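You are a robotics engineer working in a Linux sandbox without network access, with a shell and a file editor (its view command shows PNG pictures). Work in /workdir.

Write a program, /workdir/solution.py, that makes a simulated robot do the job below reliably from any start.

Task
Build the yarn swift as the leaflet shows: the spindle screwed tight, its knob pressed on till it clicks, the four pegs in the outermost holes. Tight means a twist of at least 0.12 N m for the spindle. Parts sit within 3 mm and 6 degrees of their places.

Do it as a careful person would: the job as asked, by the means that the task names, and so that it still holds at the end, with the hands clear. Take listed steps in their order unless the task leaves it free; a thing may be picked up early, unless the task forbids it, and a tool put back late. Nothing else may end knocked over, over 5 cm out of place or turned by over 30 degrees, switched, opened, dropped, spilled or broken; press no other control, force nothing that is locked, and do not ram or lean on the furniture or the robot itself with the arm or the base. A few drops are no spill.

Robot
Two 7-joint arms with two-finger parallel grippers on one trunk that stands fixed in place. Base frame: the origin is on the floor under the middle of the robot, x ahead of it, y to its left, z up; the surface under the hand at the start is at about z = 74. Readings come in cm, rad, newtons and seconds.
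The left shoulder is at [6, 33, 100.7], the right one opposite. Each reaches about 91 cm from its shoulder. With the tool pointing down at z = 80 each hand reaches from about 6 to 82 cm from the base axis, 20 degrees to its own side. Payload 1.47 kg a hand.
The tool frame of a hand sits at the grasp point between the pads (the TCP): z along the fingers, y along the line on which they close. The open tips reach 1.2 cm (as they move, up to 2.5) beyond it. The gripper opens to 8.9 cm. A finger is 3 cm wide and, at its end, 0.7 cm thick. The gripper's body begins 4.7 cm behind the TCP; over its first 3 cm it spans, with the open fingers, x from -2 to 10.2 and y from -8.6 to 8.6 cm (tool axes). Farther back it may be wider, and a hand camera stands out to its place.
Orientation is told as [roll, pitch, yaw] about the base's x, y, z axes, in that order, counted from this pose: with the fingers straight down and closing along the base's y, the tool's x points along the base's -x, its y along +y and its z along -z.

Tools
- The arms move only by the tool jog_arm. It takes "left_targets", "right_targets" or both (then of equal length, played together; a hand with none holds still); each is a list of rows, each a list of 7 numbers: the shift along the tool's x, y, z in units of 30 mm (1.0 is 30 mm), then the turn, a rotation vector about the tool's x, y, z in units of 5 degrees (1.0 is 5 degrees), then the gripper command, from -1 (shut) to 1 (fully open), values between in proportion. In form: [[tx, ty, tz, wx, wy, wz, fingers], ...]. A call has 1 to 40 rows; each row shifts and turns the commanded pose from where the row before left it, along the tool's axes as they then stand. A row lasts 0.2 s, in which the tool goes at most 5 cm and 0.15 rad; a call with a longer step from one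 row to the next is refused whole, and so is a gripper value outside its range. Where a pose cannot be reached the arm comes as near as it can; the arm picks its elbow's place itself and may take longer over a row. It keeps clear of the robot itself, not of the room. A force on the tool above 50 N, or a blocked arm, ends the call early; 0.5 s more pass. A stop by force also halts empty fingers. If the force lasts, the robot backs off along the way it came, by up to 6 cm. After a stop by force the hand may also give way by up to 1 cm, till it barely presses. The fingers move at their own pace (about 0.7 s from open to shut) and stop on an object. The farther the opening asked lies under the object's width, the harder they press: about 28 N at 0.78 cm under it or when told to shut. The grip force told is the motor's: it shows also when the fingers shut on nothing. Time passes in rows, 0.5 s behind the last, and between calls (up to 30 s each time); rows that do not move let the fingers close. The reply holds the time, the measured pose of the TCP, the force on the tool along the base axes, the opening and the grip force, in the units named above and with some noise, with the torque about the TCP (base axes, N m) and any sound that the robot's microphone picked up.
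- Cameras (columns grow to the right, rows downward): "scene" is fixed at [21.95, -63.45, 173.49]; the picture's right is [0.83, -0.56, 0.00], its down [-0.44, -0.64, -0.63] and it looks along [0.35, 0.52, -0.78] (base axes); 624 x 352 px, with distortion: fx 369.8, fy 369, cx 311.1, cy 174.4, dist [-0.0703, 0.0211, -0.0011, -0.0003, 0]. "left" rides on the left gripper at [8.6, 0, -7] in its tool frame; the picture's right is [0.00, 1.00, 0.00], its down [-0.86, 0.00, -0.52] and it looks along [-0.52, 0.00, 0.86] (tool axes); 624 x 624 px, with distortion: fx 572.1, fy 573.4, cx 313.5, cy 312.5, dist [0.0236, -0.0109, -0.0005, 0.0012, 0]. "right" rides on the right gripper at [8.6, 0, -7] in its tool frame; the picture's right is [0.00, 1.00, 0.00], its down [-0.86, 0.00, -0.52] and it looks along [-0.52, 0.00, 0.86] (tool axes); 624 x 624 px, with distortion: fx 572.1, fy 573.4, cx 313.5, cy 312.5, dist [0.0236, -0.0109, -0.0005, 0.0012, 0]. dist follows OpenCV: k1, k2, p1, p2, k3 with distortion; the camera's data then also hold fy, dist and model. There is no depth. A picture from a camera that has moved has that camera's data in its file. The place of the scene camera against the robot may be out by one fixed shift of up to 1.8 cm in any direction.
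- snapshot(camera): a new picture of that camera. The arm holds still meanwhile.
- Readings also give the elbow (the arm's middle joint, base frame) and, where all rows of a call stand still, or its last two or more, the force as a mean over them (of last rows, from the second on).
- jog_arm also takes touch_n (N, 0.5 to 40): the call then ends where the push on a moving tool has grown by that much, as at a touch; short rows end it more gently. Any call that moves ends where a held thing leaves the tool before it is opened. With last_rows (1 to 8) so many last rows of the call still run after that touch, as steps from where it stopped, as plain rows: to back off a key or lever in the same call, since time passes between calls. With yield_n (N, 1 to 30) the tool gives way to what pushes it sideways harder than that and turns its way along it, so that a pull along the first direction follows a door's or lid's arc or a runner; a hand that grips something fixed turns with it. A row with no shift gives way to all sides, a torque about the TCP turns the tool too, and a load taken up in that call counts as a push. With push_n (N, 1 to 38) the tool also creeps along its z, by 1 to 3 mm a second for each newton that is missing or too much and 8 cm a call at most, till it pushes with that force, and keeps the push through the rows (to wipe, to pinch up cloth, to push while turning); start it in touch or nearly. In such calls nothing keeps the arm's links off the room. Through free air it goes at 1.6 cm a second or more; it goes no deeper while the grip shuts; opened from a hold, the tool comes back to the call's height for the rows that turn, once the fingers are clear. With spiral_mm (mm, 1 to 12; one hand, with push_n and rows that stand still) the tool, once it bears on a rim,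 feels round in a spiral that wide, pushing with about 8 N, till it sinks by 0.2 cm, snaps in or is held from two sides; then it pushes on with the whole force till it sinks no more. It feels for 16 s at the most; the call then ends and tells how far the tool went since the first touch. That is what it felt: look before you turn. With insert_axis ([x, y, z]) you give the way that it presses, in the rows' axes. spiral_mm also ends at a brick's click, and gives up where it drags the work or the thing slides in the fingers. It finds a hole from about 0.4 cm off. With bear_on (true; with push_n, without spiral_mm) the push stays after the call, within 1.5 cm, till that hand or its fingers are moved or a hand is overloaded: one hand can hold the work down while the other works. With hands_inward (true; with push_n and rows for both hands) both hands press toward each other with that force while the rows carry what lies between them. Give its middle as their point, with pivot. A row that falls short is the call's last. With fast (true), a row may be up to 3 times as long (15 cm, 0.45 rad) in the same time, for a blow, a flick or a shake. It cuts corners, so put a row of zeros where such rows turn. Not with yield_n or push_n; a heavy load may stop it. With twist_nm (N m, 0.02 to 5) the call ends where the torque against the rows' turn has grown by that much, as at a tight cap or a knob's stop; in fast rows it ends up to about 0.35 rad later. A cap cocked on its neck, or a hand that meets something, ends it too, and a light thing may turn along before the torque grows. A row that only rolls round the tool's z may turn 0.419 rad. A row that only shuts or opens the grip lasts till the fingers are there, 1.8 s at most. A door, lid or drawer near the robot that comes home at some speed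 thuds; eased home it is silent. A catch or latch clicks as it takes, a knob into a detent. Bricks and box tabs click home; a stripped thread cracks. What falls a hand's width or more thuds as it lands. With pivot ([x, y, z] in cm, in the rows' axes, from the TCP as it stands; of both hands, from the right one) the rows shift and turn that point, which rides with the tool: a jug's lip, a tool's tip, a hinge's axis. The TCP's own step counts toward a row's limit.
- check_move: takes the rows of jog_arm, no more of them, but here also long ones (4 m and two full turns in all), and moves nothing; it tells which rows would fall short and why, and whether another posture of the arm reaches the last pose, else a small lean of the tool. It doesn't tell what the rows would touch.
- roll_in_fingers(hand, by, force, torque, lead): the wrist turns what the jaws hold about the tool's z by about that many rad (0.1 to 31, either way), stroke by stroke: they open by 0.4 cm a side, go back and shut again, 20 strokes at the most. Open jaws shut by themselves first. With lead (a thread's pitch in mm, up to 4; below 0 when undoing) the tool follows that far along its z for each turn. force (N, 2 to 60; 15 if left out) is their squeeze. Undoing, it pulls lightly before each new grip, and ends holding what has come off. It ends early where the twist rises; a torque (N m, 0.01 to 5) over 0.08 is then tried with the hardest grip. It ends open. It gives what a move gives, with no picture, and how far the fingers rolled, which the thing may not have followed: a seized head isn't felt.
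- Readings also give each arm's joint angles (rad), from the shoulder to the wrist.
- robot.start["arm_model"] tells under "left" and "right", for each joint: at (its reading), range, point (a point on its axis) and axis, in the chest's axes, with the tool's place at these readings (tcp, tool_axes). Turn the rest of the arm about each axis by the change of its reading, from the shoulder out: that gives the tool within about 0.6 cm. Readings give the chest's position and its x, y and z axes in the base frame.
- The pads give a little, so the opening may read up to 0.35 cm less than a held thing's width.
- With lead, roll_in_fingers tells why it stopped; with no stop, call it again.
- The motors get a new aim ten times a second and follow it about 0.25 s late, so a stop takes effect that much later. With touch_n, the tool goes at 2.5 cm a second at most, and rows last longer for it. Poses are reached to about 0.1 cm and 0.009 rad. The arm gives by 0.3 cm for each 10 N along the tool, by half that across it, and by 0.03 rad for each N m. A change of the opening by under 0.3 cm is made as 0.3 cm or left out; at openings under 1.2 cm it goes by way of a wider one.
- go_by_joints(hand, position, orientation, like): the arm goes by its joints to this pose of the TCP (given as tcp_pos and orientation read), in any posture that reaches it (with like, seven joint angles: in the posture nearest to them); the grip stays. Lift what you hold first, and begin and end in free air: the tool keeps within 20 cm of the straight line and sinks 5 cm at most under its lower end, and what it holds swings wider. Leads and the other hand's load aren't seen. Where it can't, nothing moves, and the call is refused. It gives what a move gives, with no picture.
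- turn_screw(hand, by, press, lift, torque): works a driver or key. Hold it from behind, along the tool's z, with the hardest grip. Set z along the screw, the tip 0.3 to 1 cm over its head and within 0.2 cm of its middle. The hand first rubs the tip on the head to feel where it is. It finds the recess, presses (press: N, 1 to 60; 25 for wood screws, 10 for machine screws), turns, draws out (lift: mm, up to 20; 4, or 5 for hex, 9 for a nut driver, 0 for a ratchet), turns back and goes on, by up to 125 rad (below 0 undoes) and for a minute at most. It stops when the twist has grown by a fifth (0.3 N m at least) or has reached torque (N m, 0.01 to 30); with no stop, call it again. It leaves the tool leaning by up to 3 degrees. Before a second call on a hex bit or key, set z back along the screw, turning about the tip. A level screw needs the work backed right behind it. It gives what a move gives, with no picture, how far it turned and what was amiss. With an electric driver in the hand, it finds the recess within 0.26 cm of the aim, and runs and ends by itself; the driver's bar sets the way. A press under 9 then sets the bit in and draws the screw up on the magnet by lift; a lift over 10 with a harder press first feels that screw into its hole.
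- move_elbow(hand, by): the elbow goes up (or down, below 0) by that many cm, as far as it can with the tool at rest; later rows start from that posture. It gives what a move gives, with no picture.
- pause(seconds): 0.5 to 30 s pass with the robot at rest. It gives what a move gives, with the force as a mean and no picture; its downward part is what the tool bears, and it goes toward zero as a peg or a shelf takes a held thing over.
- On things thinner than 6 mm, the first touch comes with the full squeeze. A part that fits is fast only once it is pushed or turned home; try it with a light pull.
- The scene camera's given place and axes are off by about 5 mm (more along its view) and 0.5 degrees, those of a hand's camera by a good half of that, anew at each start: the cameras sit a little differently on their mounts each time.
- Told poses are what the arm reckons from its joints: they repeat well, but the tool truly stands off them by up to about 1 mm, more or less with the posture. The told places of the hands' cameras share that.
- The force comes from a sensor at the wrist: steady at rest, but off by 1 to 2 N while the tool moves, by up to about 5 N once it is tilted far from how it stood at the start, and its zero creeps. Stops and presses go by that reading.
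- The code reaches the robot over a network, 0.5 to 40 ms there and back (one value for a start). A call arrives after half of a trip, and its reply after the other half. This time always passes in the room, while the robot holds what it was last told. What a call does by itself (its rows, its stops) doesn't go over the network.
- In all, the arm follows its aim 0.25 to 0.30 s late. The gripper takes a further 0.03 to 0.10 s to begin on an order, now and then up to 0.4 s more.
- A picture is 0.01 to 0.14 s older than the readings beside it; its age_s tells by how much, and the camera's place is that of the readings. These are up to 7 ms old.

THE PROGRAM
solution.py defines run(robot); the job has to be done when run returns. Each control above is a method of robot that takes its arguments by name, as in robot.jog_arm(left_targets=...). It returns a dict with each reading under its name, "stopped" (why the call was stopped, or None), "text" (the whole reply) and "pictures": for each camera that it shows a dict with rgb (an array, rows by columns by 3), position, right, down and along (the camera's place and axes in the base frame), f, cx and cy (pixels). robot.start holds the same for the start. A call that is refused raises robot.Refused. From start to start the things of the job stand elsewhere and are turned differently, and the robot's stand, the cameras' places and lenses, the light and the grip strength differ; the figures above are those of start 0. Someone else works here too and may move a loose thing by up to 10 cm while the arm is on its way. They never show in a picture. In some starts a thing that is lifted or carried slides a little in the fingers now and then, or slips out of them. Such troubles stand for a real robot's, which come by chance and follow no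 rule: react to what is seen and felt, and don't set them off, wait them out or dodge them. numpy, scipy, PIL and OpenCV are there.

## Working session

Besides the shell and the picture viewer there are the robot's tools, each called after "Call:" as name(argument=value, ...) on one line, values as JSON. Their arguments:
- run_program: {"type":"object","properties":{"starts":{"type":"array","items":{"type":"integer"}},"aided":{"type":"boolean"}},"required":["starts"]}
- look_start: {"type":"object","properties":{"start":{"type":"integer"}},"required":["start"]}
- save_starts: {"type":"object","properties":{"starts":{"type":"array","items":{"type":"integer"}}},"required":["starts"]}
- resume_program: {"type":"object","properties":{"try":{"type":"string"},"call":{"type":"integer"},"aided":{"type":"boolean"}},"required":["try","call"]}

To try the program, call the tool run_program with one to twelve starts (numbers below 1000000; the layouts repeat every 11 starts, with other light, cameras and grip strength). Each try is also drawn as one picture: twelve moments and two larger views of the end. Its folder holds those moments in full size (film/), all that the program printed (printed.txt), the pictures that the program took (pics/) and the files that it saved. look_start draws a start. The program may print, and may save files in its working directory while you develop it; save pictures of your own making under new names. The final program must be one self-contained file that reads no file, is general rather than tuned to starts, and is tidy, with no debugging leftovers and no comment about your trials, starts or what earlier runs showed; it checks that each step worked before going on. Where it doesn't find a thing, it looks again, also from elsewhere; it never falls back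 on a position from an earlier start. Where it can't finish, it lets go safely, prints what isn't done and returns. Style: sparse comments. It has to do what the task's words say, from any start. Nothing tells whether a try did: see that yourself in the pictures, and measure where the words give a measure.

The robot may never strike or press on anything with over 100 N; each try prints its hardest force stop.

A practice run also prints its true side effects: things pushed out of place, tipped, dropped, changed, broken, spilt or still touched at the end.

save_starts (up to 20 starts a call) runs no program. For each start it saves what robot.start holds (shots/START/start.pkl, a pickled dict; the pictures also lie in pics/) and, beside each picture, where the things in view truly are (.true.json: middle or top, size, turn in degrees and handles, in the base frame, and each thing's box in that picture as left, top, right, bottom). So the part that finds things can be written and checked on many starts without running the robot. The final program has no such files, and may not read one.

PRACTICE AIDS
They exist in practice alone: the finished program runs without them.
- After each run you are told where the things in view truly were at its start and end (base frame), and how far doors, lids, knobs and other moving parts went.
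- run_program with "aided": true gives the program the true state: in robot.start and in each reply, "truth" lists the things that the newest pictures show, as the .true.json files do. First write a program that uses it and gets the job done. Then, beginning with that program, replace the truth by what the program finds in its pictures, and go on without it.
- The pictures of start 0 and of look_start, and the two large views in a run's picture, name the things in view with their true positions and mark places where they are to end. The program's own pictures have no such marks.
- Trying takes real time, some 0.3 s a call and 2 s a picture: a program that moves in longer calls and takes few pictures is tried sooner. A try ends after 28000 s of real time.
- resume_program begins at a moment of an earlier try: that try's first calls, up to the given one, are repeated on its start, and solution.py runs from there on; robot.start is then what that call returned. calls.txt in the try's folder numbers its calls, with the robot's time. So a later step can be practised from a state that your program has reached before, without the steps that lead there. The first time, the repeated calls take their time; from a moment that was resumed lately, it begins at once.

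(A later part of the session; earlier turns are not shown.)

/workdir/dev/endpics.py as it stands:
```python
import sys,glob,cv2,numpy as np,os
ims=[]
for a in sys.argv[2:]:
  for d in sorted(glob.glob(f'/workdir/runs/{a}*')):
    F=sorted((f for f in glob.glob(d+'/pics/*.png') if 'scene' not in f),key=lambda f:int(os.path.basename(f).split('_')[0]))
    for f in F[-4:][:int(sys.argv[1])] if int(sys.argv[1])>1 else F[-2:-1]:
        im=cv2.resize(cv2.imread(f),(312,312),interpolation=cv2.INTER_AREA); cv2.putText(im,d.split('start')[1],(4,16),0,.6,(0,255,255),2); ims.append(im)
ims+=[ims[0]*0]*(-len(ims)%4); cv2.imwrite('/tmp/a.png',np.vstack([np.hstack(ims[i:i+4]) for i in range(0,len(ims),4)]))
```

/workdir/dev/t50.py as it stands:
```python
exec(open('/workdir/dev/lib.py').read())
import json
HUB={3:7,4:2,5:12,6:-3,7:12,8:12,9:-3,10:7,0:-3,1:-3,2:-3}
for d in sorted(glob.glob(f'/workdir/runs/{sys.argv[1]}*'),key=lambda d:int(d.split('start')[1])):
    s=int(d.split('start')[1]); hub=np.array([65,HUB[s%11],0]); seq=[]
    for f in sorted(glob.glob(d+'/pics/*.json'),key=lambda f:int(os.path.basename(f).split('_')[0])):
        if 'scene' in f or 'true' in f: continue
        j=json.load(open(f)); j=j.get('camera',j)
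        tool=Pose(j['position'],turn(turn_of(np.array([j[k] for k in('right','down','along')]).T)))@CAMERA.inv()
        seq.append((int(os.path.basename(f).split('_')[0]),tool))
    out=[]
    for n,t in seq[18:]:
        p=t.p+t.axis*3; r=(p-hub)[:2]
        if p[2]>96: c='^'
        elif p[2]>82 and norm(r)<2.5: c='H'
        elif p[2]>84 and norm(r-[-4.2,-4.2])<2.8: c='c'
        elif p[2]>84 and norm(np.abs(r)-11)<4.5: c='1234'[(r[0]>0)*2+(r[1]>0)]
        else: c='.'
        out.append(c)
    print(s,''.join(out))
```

Call:
run_program(starts=[102,103,104,105,106,107,108,109,110,111,112])

```text
start 102: the program ran to its end; ended at 1658 s after 854 calls; force stops 0; side effects: none; picture: runs/045_start102/film.png
truly, at the start (base frame, cm): cross foot middle [62.5, 35.0, 76.1], turned -90.0 degrees; glide washer middle [66.9, -13.9, 75.7], turned 107.0 degrees; blue swift arm middle [52.5, 29.5, 75.8], turned -90.0 degrees; white swift arm middle [43.3, -14.3, 75.6], turned 34.0 degrees; hub disc middle [81.1, -20.9, 75.3], turned 108.0 degrees; skein peg middle [80.3, -8.7, 79.7], turned -96.0 degrees; skein peg middle [70.3, -23.8, 79.7], turned 68.0 degrees; skein peg middle [68.0, -30.0, 76.0], turned -89.0 degrees; skein peg middle [79.3, -29.1, 79.7], turned -177.0 degrees; crank pin middle [67.4, 47.6, 78.0], turned 19.0 degrees; crank grip middle [75.2, 38.0, 76.7], turned 2.0 degrees; spindle middle [76.7, 4.3, 76.1], turned 47.0 degrees; spindle knob middle [68.6, -36.7, 75.2], turned 128.0 degrees; swift foot middle [65.0, 7.0, 76.1], turned -90.0 degrees; swift work board middle [65.0, 7.0, 75.4], turned -90.0 degrees
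truly, at the end (base frame, cm): cross foot middle [64.7, 6.9, 76.1], turned -180.0 degrees; blue swift arm middle [64.7, 6.9, 80.2], turned -46.0 degrees; white swift arm middle [64.7, 6.8, 80.2], turned -136.0 degrees; hub disc middle [64.7, 6.8, 81.5], turned 156.0 degrees; skein peg middle [75.8, 17.6, 84.3], turned -95.0 degrees; skein peg middle [53.5, -3.9, 84.3], turned 95.0 degrees; skein peg middle [54.0, 18.0, 84.3], turned 55.0 degrees; skein peg middle [75.5, -4.3, 84.3], turned -157.0 degrees; crank pin middle [60.3, 2.7, 82.6], turned 41.0 degrees; crank grip middle [60.3, 2.7, 83.7], turned -99.0 degrees; spindle knob middle [64.8, 6.9, 83.2], turned 51.0 degrees
Trying again: the crank pin left the fingers.
Trying again: the crank pin left the fingers.
Trying again: the crank pin left the fingers.
The yarn swift is built.

start 103: the program ran to its end; ended at 1213 s after 665 calls; force stops 0; side effects: none; picture: runs/045_start103/film.png
truly, at the start (base frame, cm): cross foot middle [62.5, 30.0, 76.1], turned -90.0 degrees; glide washer middle [69.9, -18.3, 75.3], turned -22.0 degrees; blue swift arm middle [52.5, 24.5, 75.8], turned -90.0 degrees; white swift arm middle [43.2, -21.9, 75.4], turned 71.0 degrees; hub disc middle [81.2, -31.9, 75.3], turned 7.0 degrees; skein peg middle [70.6, -9.6, 79.7], turned -134.0 degrees; skein peg middle [64.5, -24.1, 80.3], turned 148.0 degrees; skein peg middle [82.6, -25.9, 78.8], turned -44.0 degrees; skein peg middle [75.6, -39.5, 78.8], turned 20.0 degrees; crank pin middle [68.0, 28.5, 78.0], turned 124.0 degrees; crank grip middle [78.8, 27.5, 76.7], turned -41.0 degrees; spindle middle [77.5, -0.1, 76.2], turned 144.0 degrees; spindle knob middle [68.7, -28.5, 76.1],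 turned -86.0 degrees
truly, at the end (base frame, cm): cross foot middle [65.1, 2.1, 76.1], turned 2.0 degrees; blue swift arm middle [65.1, 2.1, 80.2], turned -47.0 degrees; white swift arm middle [65.2, 2.1, 80.2], turned -138.0 degrees; hub disc middle [65.1, 2.1, 81.5], turned 29.0 degrees; skein peg middle [53.7, -8.3, 84.3], turned 172.0 degrees; skein peg middle [54.4, 13.4, 84.3], turned -9.0 degrees; crank pin middle [60.7, -1.9, 82.6], turned 97.0 degrees; crank grip middle [60.7, -1.9, 83.7], turned -66.0 degrees; spindle knob middle [65.1, 2.1, 83.2], turned -136.0 degrees
The yarn swift is built.

start 104: the program ran to its end; ended at 1072 s after 558 calls; force stops 1, the hardest at 50 N; side effects: none; picture: runs/045_start104/film.png
truly, at the start (base frame, cm): cross foot middle [62.5, 40.0, 76.1], turned -90.0 degrees; glide washer middle [71.0, 7.9, 75.3], turned -9.0 degrees; blue swift arm middle [52.5, 34.5, 75.8], turned -90.0 degrees; white swift arm middle [49.2, -12.8, 75.8], turned -114.0 degrees; hub disc middle [65.4, -12.6, 75.6], turned -35.0 degrees; skein peg middle [78.0, 19.6, 79.7], turned 52.0 degrees; skein peg middle [60.6, -28.7, 79.7], turned 124.0 degrees; skein peg middle [79.9, -19.4, 79.7], turned 180.0 degrees; skein peg middle [77.5, -34.2, 75.1], turned 11.0 degrees; crank pin middle [81.0, 52.0, 78.0], turned -172.0 degrees; crank grip middle [68.6, 49.8, 76.7], turned -146.0 degrees; spindle middle [71.7, 20.1, 76.1], turned -21.0 degrees; spindle knob middle [70.2, -22.6, 76.1], turned -60.0 degrees
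truly, at the end (base frame, cm): cross foot middle [64.8, 12.1, 76.1], turned -179.0 degrees; blue swift arm middle [64.9, 12.0, 80.2], turned 136.0 degrees; white swift arm middle [64.9, 12.0, 80.2], turned -134.0 degrees; hub disc middle [64.9, 12.0, 81.5], turned -77.0 degrees; skein peg middle [75.6, 23.3, 84.3], turned 59.0 degrees; skein peg middle [54.1, 0.8, 84.3], turned 156.0 degrees; skein peg middle [53.8, 22.8, 84.3], turned -150.0 degrees; skein peg middle [76.0, 1.2, 84.3], turned 36.0 degrees; crank pin middle [60.7, 7.7, 82.6], turned 153.0 degrees; crank grip middle [60.6, 7.7, 83.7], turned -173.0 degrees; spindle knob middle [64.9, 12.1, 83.2], turned -33.0 degrees
Trying again: there is no room to set the peg down.
The yarn swift is built.

start 105: the program ran to its end; ended at 1232 s after 684 calls; force stops 0; side effects: none; picture: runs/045_start105/film.png
truly, at the start (base frame, cm): cross foot middle [62.5, 25.0, 76.1], turned -90.0 degrees; glide washer middle [72.6, 4.0, 75.3], turned 91.0 degrees; blue swift arm middle [52.5, 19.5, 75.8], turned -90.0 degrees; white swift arm middle [57.2, -42.4, 75.8], turned -95.0 degrees; hub disc middle [70.6, -28.0, 75.3], turned -9.0 degrees; skein peg middle [74.3, -3.1, 79.7], turned 101.0 degrees; skein peg middle [64.8, -23.3, 76.2], turned -13.0 degrees; skein peg middle [81.6, -27.3, 79.7], turned 1.0 degrees; skein peg middle [82.6, -43.4, 78.8], turned -15.0 degrees; crank pin middle [73.0, 40.3, 77.1], turned -8.0 degrees; crank grip middle [66.7, 27.7, 76.7], turned -175.0 degrees; spindle middle [72.6, -9.5, 76.1], turned -64.0 degrees; spindle knob middle [66.9, -42.2, 76.1], turned 17.0 degrees; swift foot middle [65.0, -3.0, 76.1], turned -90.0 degrees; swift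 work board middle [65.0, -3.0, 75.4], turned -90.0 degrees
truly, at the end (base frame, cm): cross foot middle [65.2, -3.1, 76.1], turned 177.0 degrees; glide washer middle [65.2, -3.1, 78.9], turned 91.0 degrees; blue swift arm middle [65.3, -3.0, 80.2], turned -49.0 degrees; white swift arm middle [65.3, -3.0, 80.2], turned -138.0 degrees; hub disc middle [65.2, -3.0, 81.5], turned 32.0 degrees; skein peg middle [76.8, 7.4, 84.3], turned 113.0 degrees; skein peg middle [75.5, -14.7, 84.3], turned -147.0 degrees; skein peg middle [53.9, -13.4, 84.3], turned -51.0 degrees; skein peg middle [55.1, 8.6, 84.3], turned 41.0 degrees; crank pin middle [60.9, -7.1, 82.6], turned -61.0 degrees; crank grip middle [61.0, -7.2, 83.7], turned 140.0 degrees; spindle knob middle [65.2, -3.0, 83.2], turned 68.0 degrees
The yarn swift is built.

start 106: the program ran to its end; ended at 945 s after 509 calls; force stops 0; side effects: none; picture: runs/045_start106/film.png
truly, at the start (base frame, cm): cross foot middle [66.6, 53.2, 76.0], turned -137.0 degrees; glide washer middle [61.6, -4.1, 75.8], turned 147.0 degrees; blue swift arm middle [52.5, 34.5, 75.8], turned -90.0 degrees; white swift arm middle [52.5, -10.5, 75.8], turned -90.0 degrees; hub disc middle [81.9, -25.3, 75.3], turned 146.0 degrees; skein peg middle [73.6, -2.2, 79.7], turned -179.0 degrees; skein peg middle [60.9, -19.1, 79.7], turned 11.0 degrees; skein peg middle [81.4, -18.1, 79.7], turned 100.0 degrees; skein peg middle [71.4, -16.3, 79.7], turned -10.0 degrees; crank pin middle [67.4, 36.0, 78.0], turned 155.0 degrees; crank grip middle [72.1, 37.3, 76.7], turned -74.0 degrees; spindle middle [69.8, 29.5, 76.2], turned -97.0 degrees; spindle knob middle [63.8, -27.6, 76.1], turned -7.0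 degrees; swift foot middle [65.0, 12.0, 76.1], turned -90.0 degrees; swift work board middle [65.0, 12.0, 75.4], turned -90.0 degrees
truly, at the end (base frame, cm): cross foot middle [64.6, 12.1, 76.1], turned -180.0 degrees; blue swift arm middle [64.7, 12.1, 80.2], turned 135.0 degrees; white swift arm middle [64.7, 12.1, 80.2], turned -134.0 degrees; hub disc middle [64.7, 12.1, 81.5], turned 166.0 degrees; skein peg middle [75.5, 23.2, 84.3], turned 178.0 degrees; skein peg middle [53.9, 1.0, 84.3], turned 45.0 degrees; skein peg middle [53.7, 23.0, 84.3], turned 134.0 degrees; skein peg middle [75.7, 1.2, 84.3], turned 14.0 degrees; crank pin middle [60.5, 7.7, 82.6], turned 141.0 degrees; crank grip middle [60.5, 7.7, 83.7], turned -102.0 degrees; spindle knob middle [64.7, 12.0, 83.2], turned 14.0 degrees
Trying again: the fingers did not close on the blue arm as planned.
The yarn swift is built.

start 107: the program ran to its end; ended at 1287 s after 665 calls; force stops 0; side effects: none; picture: runs/045_start107/film.png
truly, at the start (base frame, cm): cross foot middle [62.5, 40.0, 76.1], turned -90.0 degrees; glide washer middle [72.3, 6.4, 75.3], turned -111.0 degrees; blue swift arm middle [52.5, 34.5, 75.8], turned -90.0 degrees; white swift arm middle [48.4, -12.2, 75.8], turned 94.0 degrees; hub disc middle [80.7, -25.0, 75.3], turned 133.0 degrees; skein peg middle [69.1, -1.7, 77.0], turned -10.0 degrees; skein peg middle [70.6, -14.9, 79.7], turned -85.0 degrees; skein peg middle [83.0, -18.3, 78.8], turned -52.0 degrees; skein peg middle [71.2, -23.0, 79.7], turned 120.0 degrees; crank pin middle [69.7, 52.3, 78.0], turned 108.0 degrees; crank grip middle [70.4, 44.0, 76.7], turned -47.0 degrees; spindle middle [71.7, 29.1,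 76.1], turned -133.0 degrees; spindle knob middle [79.2, -12.1, 76.1], turned 137.0 degrees
truly, at the end (base frame, cm): cross foot middle [65.0, 12.1, 76.1], turned -180.0 degrees; blue swift arm middle [65.1, 12.1, 80.2], turned 135.0 degrees; white swift arm middle [65.1, 12.1, 80.2], turned -136.0 degrees; hub disc middle [65.1, 12.1, 81.5], turned 161.0 degrees; skein peg middle [54.1, 23.1, 84.3], turned -69.0 degrees; skein peg middle [76.3, 22.9, 84.3], turned -61.0 degrees; skein peg middle [53.9, 1.4, 84.3], turned -29.0 degrees; skein peg middle [76.0, 1.1, 84.3], turned 151.0 degrees; crank pin middle [60.7, 8.0, 82.6], turned 64.0 degrees; crank grip middle [60.8, 7.9, 83.7], turned -83.0 degrees; spindle knob middle [65.0, 12.1, 83.2], turned -179.0 degrees
Trying again: the cross foot left the fingers.
Trying again: the white arm left the fingers.
Trying again: the crank grip left the fingers.
The yarn swift is built.

start 108: the program ran to its end; ended at 1198 s after 624 calls; force stops 0; side effects: none; picture: runs/045_start108/film.png
truly, at the start (base frame, cm): cross foot middle [62.5, 25.0, 76.1], turned -90.0 degrees; glide washer middle [69.0, -20.5, 75.3], turned 114.0 degrees; blue swift arm middle [52.5, 19.5, 75.8], turned -90.0 degrees; white swift arm middle [48.4, -28.5, 75.8], turned -56.0 degrees; hub disc middle [82.3, -30.6, 75.2], turned -140.0 degrees; skein peg middle [75.2, 3.9, 79.7], turned 154.0 degrees; skein peg middle [62.0, -34.1, 79.7], turned -82.0 degrees; skein peg middle [79.2, -37.9, 79.7], turned -93.0 degrees; skein peg middle [70.7, -40.6, 79.7], turned -159.0 degrees; crank pin middle [77.3, 35.4, 78.0], turned 174.0 degrees; crank grip middle [68.7, 27.0, 76.7], turned 67.0 degrees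; spindle middle [69.5, 12.3, 76.1], turned 106.0 degrees; spindle knob middle [71.3, -27.1, 76.1], turned 19.0 degrees; swift foot middle [65.0, -3.0, 76.1], turned -90.0 degrees; swift work board middle [65.0, -3.0, 75.4], turned -90.0 degrees
truly, at the end (base frame, cm): cross foot middle [65.1, -3.1, 76.1], turned -1.0 degrees; glide washer middle [65.1, -3.0, 78.9], turned 138.0 degrees; blue swift arm middle [65.0, -3.0, 80.2], turned -46.0 degrees; white swift arm middle [65.0, -3.0, 80.2], turned -137.0 degrees; hub disc middle [65.1, -3.0, 81.5], turned -84.0 degrees; skein peg middle [76.3, 7.7, 84.3], turned 149.0 degrees; skein peg middle [53.8, -13.7, 84.3], turned -62.0 degrees; skein peg middle [54.3, 8.2, 84.3], turned -56.0 degrees; skein peg middle [75.8, -14.2, 84.3], turned -144.0 degrees; crank pin middle [60.7, -7.1, 82.6], turned 127.0 degrees; crank grip middle [60.6, -7.1, 83.7], turned 36.0 degrees; spindle knob middle [65.1, -3.0, 83.2], turned 67.0 degrees
Trying again: the cross foot left the fingers.
Trying again: the spindle left the fingers.
Trying again: the hub disc left the fingers.
Trying again: the fingers did not close on the hub disc as planned.
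Trying again: the peg left the fingers.
The yarn swift is built.

start 109: the program ran to its end; ended at 1178 s after 626 calls; force stops 0; side effects: none; picture: runs/045_start109/film.png
truly, at the start (base frame, cm): cross foot middle [62.5, 35.0, 76.1], turned -90.0 degrees; glide washer middle [78.4, -2.6, 75.3], turned 71.0 degrees; blue swift arm middle [52.5, 29.5, 75.8], turned -90.0 degrees; white swift arm middle [52.5, -15.5, 75.8], turned -90.0 degrees; hub disc middle [65.4, -24.2, 75.3], turned 10.0 degrees; skein peg middle [69.8, -1.7, 79.7], turned -79.0 degrees; skein peg middle [71.7, -33.0, 79.7], turned -27.0 degrees; skein peg middle [70.3, -25.6, 79.7], turned -78.0 degrees; skein peg middle [64.1, -15.8, 79.7], turned -99.0 degrees; crank pin middle [72.1, 36.8, 78.0], turned -159.0 degrees; crank grip middle [70.0, 44.6, 76.7], turned 57.0 degrees; spindle middle [77.4, 22.4, 76.2], turned 140.0 degrees; spindle knob middle [68.2, -18.3, 76.1], turned 86.0 degrees
truly, at the end (base frame, cm): cross foot middle [65.0, 7.2, 76.1], turned 179.0 degrees; blue swift arm middle [65.0, 7.2, 80.2], turned -46.0 degrees; white swift arm middle [65.0, 7.2, 80.2], turned -135.0 degrees; hub disc middle [65.0, 7.2, 81.5], turned 91.0 degrees; skein peg middle [75.8, -4.0, 84.3], turned -92.0 degrees; skein peg middle [54.2, 18.3, 84.3], turned 29.0 degrees; skein peg middle [54.0, -3.7, 84.3], turned -57.0 degrees; skein peg middle [76.1, 18.1, 84.3], turned -62.0 degrees; crank pin middle [60.8, 3.0, 82.6], turned 167.0 degrees; crank grip middle [60.8, 3.0, 83.7], turned 14.0 degrees; spindle knob middle [65.0, 7.2, 83.2], turned 66.0 degrees
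Trying again: the knob left the fingers.
The yarn swift is built.

start 110: the program ran to its end; ended at 1219 s after 659 calls; force stops 0; side effects: none; picture: runs/045_start110/film.png
truly, at the start (base frame, cm): cross foot middle [64.6, 30.6, 76.1], turned 80.0 degrees; glide washer middle [62.8, -19.2, 75.8], turned -37.0 degrees; blue swift arm middle [52.5, 19.5, 75.8], turned -90.0 degrees; white swift arm middle [52.0, -23.1, 75.8], turned 72.0 degrees; hub disc middle [68.7, -31.4, 75.3], turned 74.0 degrees; skein peg middle [78.9, -3.6, 79.7], turned -43.0 degrees; skein peg middle [70.0, -25.3, 79.7], turned 75.0 degrees; skein peg middle [79.0, -29.3, 79.7], turned 5.0 degrees; skein peg middle [68.4, -40.6, 79.7], turned -117.0 degrees; crank pin middle [74.4, 36.6, 78.0], turned 73.0 degrees; crank grip middle [78.8, 40.9, 75.8], turned 77.0 degrees; spindle middle [71.0, 9.8, 76.2], turned -13.0 degrees; spindle knob middle [62.5, -48.7, 75.2], turned 168.0 degrees; swift foot middle [65.0, -3.0, 76.1], turned -90.0 degrees; swift work board middle [65.0, -3.0, 75.4], turned -90.0 degrees
truly, at the end (base frame, cm): cross foot middle [64.9, -3.2, 76.1], turned 1.0 degrees; blue swift arm middle [65.0, -3.2, 80.2], turned -44.0 degrees; white swift arm middle [65.0, -3.2, 80.2], turned -133.0 degrees; hub disc middle [65.0, -3.2, 81.5], turned 76.0 degrees; skein peg middle [75.5, 8.2, 84.3], turned -27.0 degrees; skein peg middle [54.5, -14.5, 84.3], turned 111.0 degrees; skein peg middle [76.1, -14.0, 84.3], turned 31.0 degrees; skein peg middle [53.8, 7.6, 84.3], turned -72.0 degrees; crank pin middle [60.9, -7.7, 82.6], turned 31.0 degrees; crank grip middle [60.8, -7.7, 83.7], turned 30.0 degrees; spindle knob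 middle [65.0, -3.1, 83.2], turned 104.0 degrees
The yarn swift is built.

start 111: the program ran to its end; ended at 1058 s after 577 calls; force stops 0; side effects: none; picture: runs/045_start111/film.png
truly, at the start (base frame, cm): cross foot middle [62.5, 25.0, 76.1], turned -90.0 degrees; glide washer middle [75.1, -9.1, 75.3], turned -67.0 degrees; blue swift arm middle [52.5, 19.5, 75.8], turned -90.0 degrees; white swift arm middle [52.5, -25.5, 75.8], turned -90.0 degrees; hub disc middle [69.8, -34.3, 75.3], turned -147.0 degrees; skein peg middle [70.6, -21.2, 79.7], turned 99.0 degrees; skein peg middle [64.0, -25.3, 76.1], turned -1.0 degrees; skein peg middle [68.0, -26.3, 79.7], turned -89.0 degrees; skein peg middle [68.9, -42.8, 79.7], turned -48.0 degrees; crank pin middle [70.7, 33.8, 78.0], turned -105.0 degrees; crank grip middle [67.2, 28.8, 76.7], turned 107.0 degrees; spindle middle [71.4, 6.6, 76.1], turned -176.0 degrees; spindle knob middle [81.1, -36.8, 76.1], turned -1.0 degrees
truly, at the end (base frame, cm): cross foot middle [65.0, -3.0, 76.1], turned 180.0 degrees; glide washer middle [65.0, -2.9, 78.9], turned -87.0 degrees; blue swift arm middle [65.0, -2.8, 80.2], turned -47.0 degrees; white swift arm middle [65.0, -2.8, 80.2], turned -136.0 degrees; hub disc middle [65.0, -3.0, 81.5], turned -85.0 degrees; skein peg middle [76.1, 7.9, 84.3], turned 165.0 degrees; skein peg middle [75.7, -14.1, 84.3], turned -118.0 degrees; skein peg middle [53.9, -13.7, 84.3], turned -91.0 degrees; skein peg middle [54.4, 8.4, 84.3], turned -1.0 degrees; crank pin middle [60.7, -7.0, 82.6], turned -146.0 degrees; crank grip middle [60.7, -7.0, 83.7], turned 68.0 degrees; spindle knob middle [65.0, -2.9, 83.2], turned 29.0 degrees
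Trying again: the fingers did not close on the white arm as planned.
The yarn swift is built.

start 112: the program ran to its end; ended at 1076 s after 577 calls; force stops 0; side effects: none; picture: runs/045_start112/film.png
truly, at the start (base frame, cm): cross foot middle [62.3, 31.7, 76.1], turned 101.0 degrees; glide washer middle [74.4, -11.0, 75.3], turned -132.0 degrees; blue swift arm middle [52.5, 19.5, 75.8], turned -90.0 degrees; white swift arm middle [56.5, -43.9, 75.7], turned 85.0 degrees; hub disc middle [65.4, -41.7, 75.3], turned -39.0 degrees; skein peg middle [65.4, 11.6, 79.7], turned -93.0 degrees; skein peg middle [80.7, -44.8, 78.8], turned -120.0 degrees; skein peg middle [64.4, -36.2, 79.7], turned -141.0 degrees; skein peg middle [87.5, -33.4, 75.1], turned 115.0 degrees; crank pin middle [70.4, 29.2, 78.0], turned -114.0 degrees; crank grip middle [81.2, 25.6, 76.7], turned 38.0 degrees; spindle middle [73.8, 11.8, 76.1], turned -106.0 degrees; spindle knob middle [68.4, -26.3, 76.1], turned -174.0 degrees
truly, at the end (base frame, cm): cross foot middle [65.0, -3.0, 76.1], turned -180.0 degrees; glide washer middle [65.0, -2.9, 78.9], turned -118.0 degrees; blue swift arm middle [65.0, -2.9, 80.2], turned -46.0 degrees; white swift arm middle [65.0, -2.9, 80.2], turned -135.0 degrees; hub disc middle [65.0, -3.0, 81.5], turned 31.0 degrees; skein peg middle [76.0, 8.0, 84.3], turned -96.0 degrees; skein peg middle [54.0, -13.8, 84.3], turned -94.0 degrees; skein peg middle [75.9, -14.0, 84.3], turned -127.0 degrees; skein peg middle [54.2, 8.2, 84.3], turned -137.0 degrees; crank pin middle [60.7, -7.2, 82.6], turned -146.0 degrees; crank grip middle [60.7, -7.2, 83.7], turned 7.0 degrees; spindle knob middle [65.0, -3.0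, 83.2], turned -148.0 degrees
The yarn swift is built.
```

```bash
cd /workdir && md5sum solution.py && cmp solution.py runs/045_start112/solution.py && echo same; OMP_NUM_THREADS=1 python3 dev/t50.py 045; python3 dev/endpics.py 4 045_start103 045_start102 045_start104 045_start107
```

```text
876440680b97122b34cdeded1f4fe7a3  solution.py
same
102 ^^.......................H........HH.............HH.....H..2..2..........H.HHH........444...111...333...2.2..^^^^^^^^^^^^....^^^........^^^........c.c..Hc.c.c^^^^
103 ^^.......^^^........H.H........HH.............HH......HHH...444...1.111...333...2.2...c.c...c.c^^^^
104 ^^..................H........HH.............HH......HHH.4.444...111...222.......2..3.3...c.c...c.c^^^^
105 ^^3.3..........H.c.c.4..HH.............HH.....^^^......H.HHH...4.4...111...222..........333..Hc.c..Hc.c^^^^
106 ^^........H.....1..HH.................HH......HHH.3.444...111...3.3...2.2...c.c...c.c^^^^
107 ^^..^^^..........1..H...^^^.......HH.......^^^........HH......HHH...444...3.3...111........2.2...c.c..^^^...c.c^^^^
108 ^^..^^^...........^^^...H.c.c....HH.....44..........^^^.......HH......HHH...444..^^^...111...333...222..Hc.c..Hc.c^^^^
109 ^^...............H.H........HHH.................HH.....^^^......HHH...4.4...333...111...222...c.c...c.c^^^^
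110 ^^.............H.c.c.1..HH.............HH...........2....^^^......HHH...4.4...111...333...222..Hc.c..Hc.c^^^^
111 ^^.............H.c.c....HH............cc...HH......HHH...4.4...111...222........333..Hc.c..Hc.c^^^^
112 ^^.............H.c.c....HH..^^^.............HH......HHH...444...333...111........2.2..Hc.c..Hc.c^^^^
```

View /tmp/a.png

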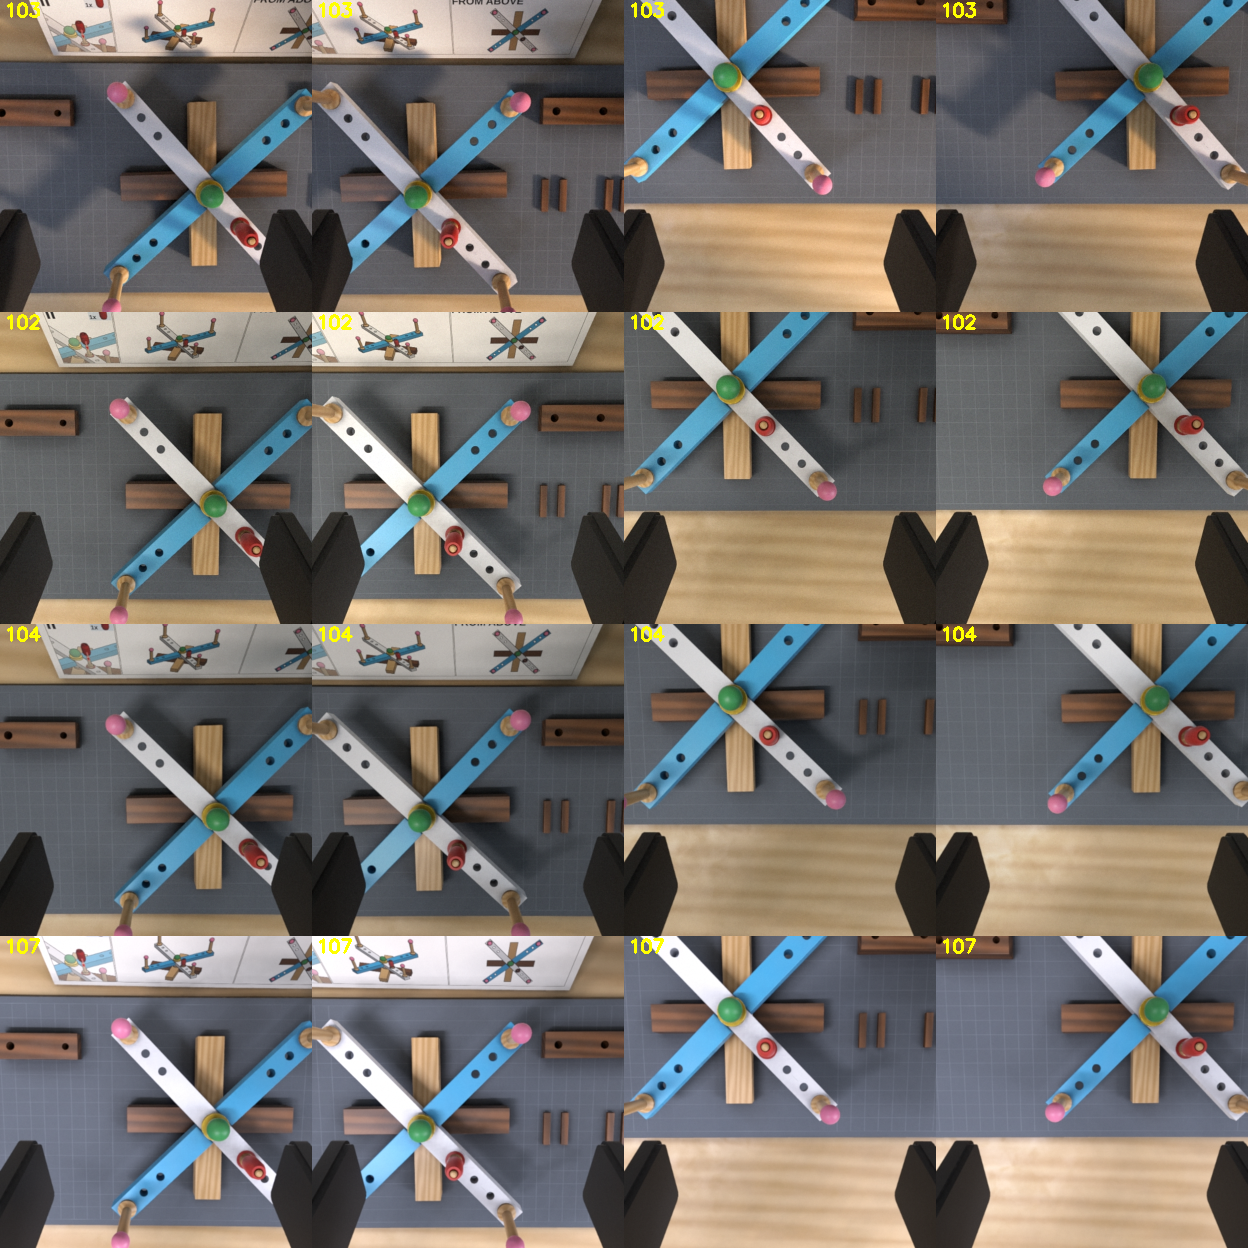

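```bash
cd /workdir && cat dev/t50.py; cat dev/endpics.py; ls runs/045_start103 runs/045_start103/film; cat runs/045_start103/printed.txt; for s in 102 104 105 106 107 108 109 110 111 112; do echo "== $s"; cat runs/045_start$s/printed.txt; done
```

```text
exec(open('/workdir/dev/lib.py').read())
import json
HUB={3:7,4:2,5:12,6:-3,7:12,8:12,9:-3,10:7,0:-3,1:-3,2:-3}
for d in sorted(glob.glob(f'/workdir/runs/{sys.argv[1]}*'),key=lambda d:int(d.split('start')[1])):
    s=int(d.split('start')[1]); hub=np.array([65,HUB[s%11],0]); seq=[]
    for f in sorted(glob.glob(d+'/pics/*.json'),key=lambda f:int(os.path.basename(f).split('_')[0])):
        if 'scene' in f or 'true' in f: continue
        j=json.load(open(f)); j=j.get('camera',j)
        tool=Pose(j['position'],turn(turn_of(np.array([j[k] for k in('right','down','along')]).T)))@CAMERA.inv()
        seq.append((int(os.path.basename(f).split('_')[0]),tool))
    out=[]
    for n,t in seq[18:]:
        p=t.p+t.axis*3; r=(p-hub)[:2]
        if p[2]>96: c='^'
        elif p[2]>82 and norm(r)<2.5: c='H'
        elif p[2]>84 and norm(r-[-4.2,-4.2])<2.8: c='c'
        elif p[2]>84 and norm(np.abs(r)-11)<4.5: c='1234'[(r[0]>0)*2+(r[1]>0)]
        else: c='.'
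        out.append(c)
    print(s,''.join(out))
import sys,glob,cv2,numpy as np,os
ims=[]
for a in sys.argv[2:]:
  for d in sorted(glob.glob(f'/workdir/runs/{a}*')):
    F=sorted((f for f in glob.glob(d+'/pics/*.png') if 'scene' not in f),key=lambda f:int(os.path.basename(f).split('_')[0]))
    for f in F[-4:][:int(sys.argv[1])] if int(sys.argv[1])>1 else F[-2:-1]:
        im=cv2.resize(cv2.imread(f),(312,312),interpolation=cv2.INTER_AREA); cv2.putText(im,d.split('start')[1],(4,16),0,.6,(0,255,255),2); ims.append(im)
ims+=[ims[0]*0]*(-len(ims)%4); cv2.imwrite('/tmp/a.png',np.vstack([np.hstack(ims[i:i+4]) for i in range(0,len(ims),4)]))
runs/045_start103:
calls.txt
film
film.png
pics
printed.txt
solution.py

runs/045_start103/film:
00_0s.png
01_40s.png
02_93s.png
03_140s.png
04_210s.png
05_294s.png
06_366s.png
07_513s.png
08_712s.png
09_932s.png
10_1036s.png
11_1213s.png
The yarn swift is built.
== 102
Trying again: the crank pin left the fingers.
Trying again: the crank pin left the fingers.
Trying again: the crank pin left the fingers.
The yarn swift is built.
== 104
Trying again: there is no room to set the peg down.
The yarn swift is built.
== 105
The yarn swift is built.
== 106
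Trying again: the fingers did not close on the blue arm as planned.
The yarn swift is built.
== 107
Trying again: the cross foot left the fingers.
Trying again: the white arm left the fingers.
Trying again: the crank grip left the fingers.
The yarn swift is built.
== 108
Trying again: the cross foot left the fingers.
Trying again: the spindle left the fingers.
Trying again: the hub disc left the fingers.
Trying again: the fingers did not close on the hub disc as planned.
Trying again: the peg left the fingers.
The yarn swift is built.
== 109
Trying again: the knob left the fingers.
The yarn swift is built.
== 110
The yarn swift is built.
== 111
Trying again: the fingers did not close on the white arm as planned.
The yarn swift is built.
== 112
The yarn swift is built.
```

```bash
cd /workdir && python3 dev/endpics.py 4 045_start105 045_start106 045_start108 045_start109 && cp /tmp/a.png /tmp/end_a.png && python3 dev/endpics.py 4 045_start110 045_start111 045_start112 && cp /tmp/a.png /tmp/end_b.png; python3 -m py_compile solution.py && grep -nE "open\(|imread|imwrite|np\.load|pickle|truth" solution.py | head
```

```text
(no output)
```

View /tmp/end_a.png

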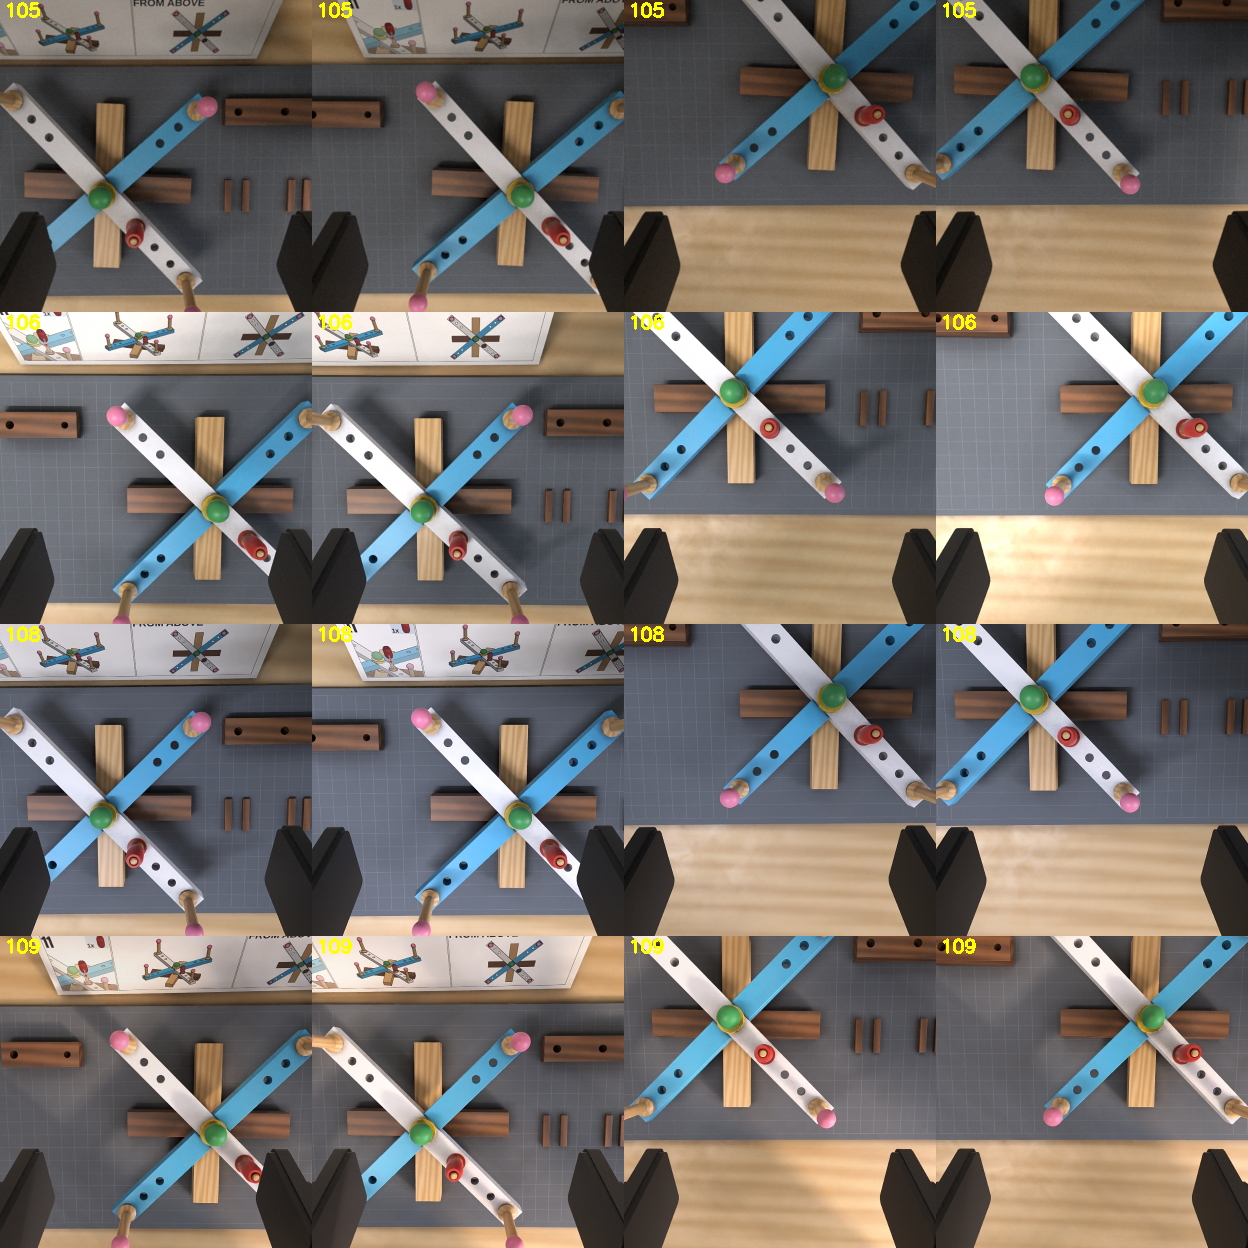

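View /tmp/end_b.png

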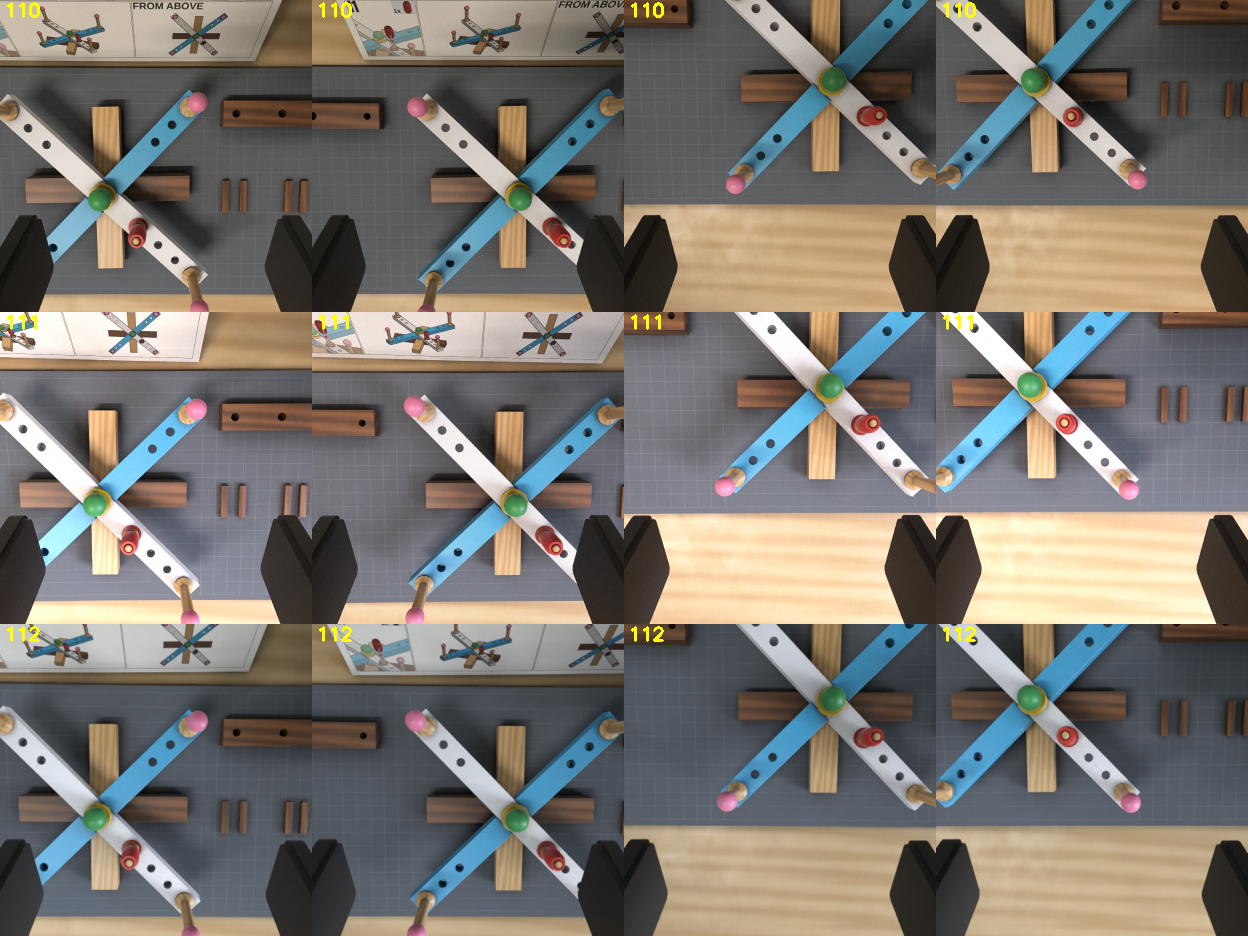

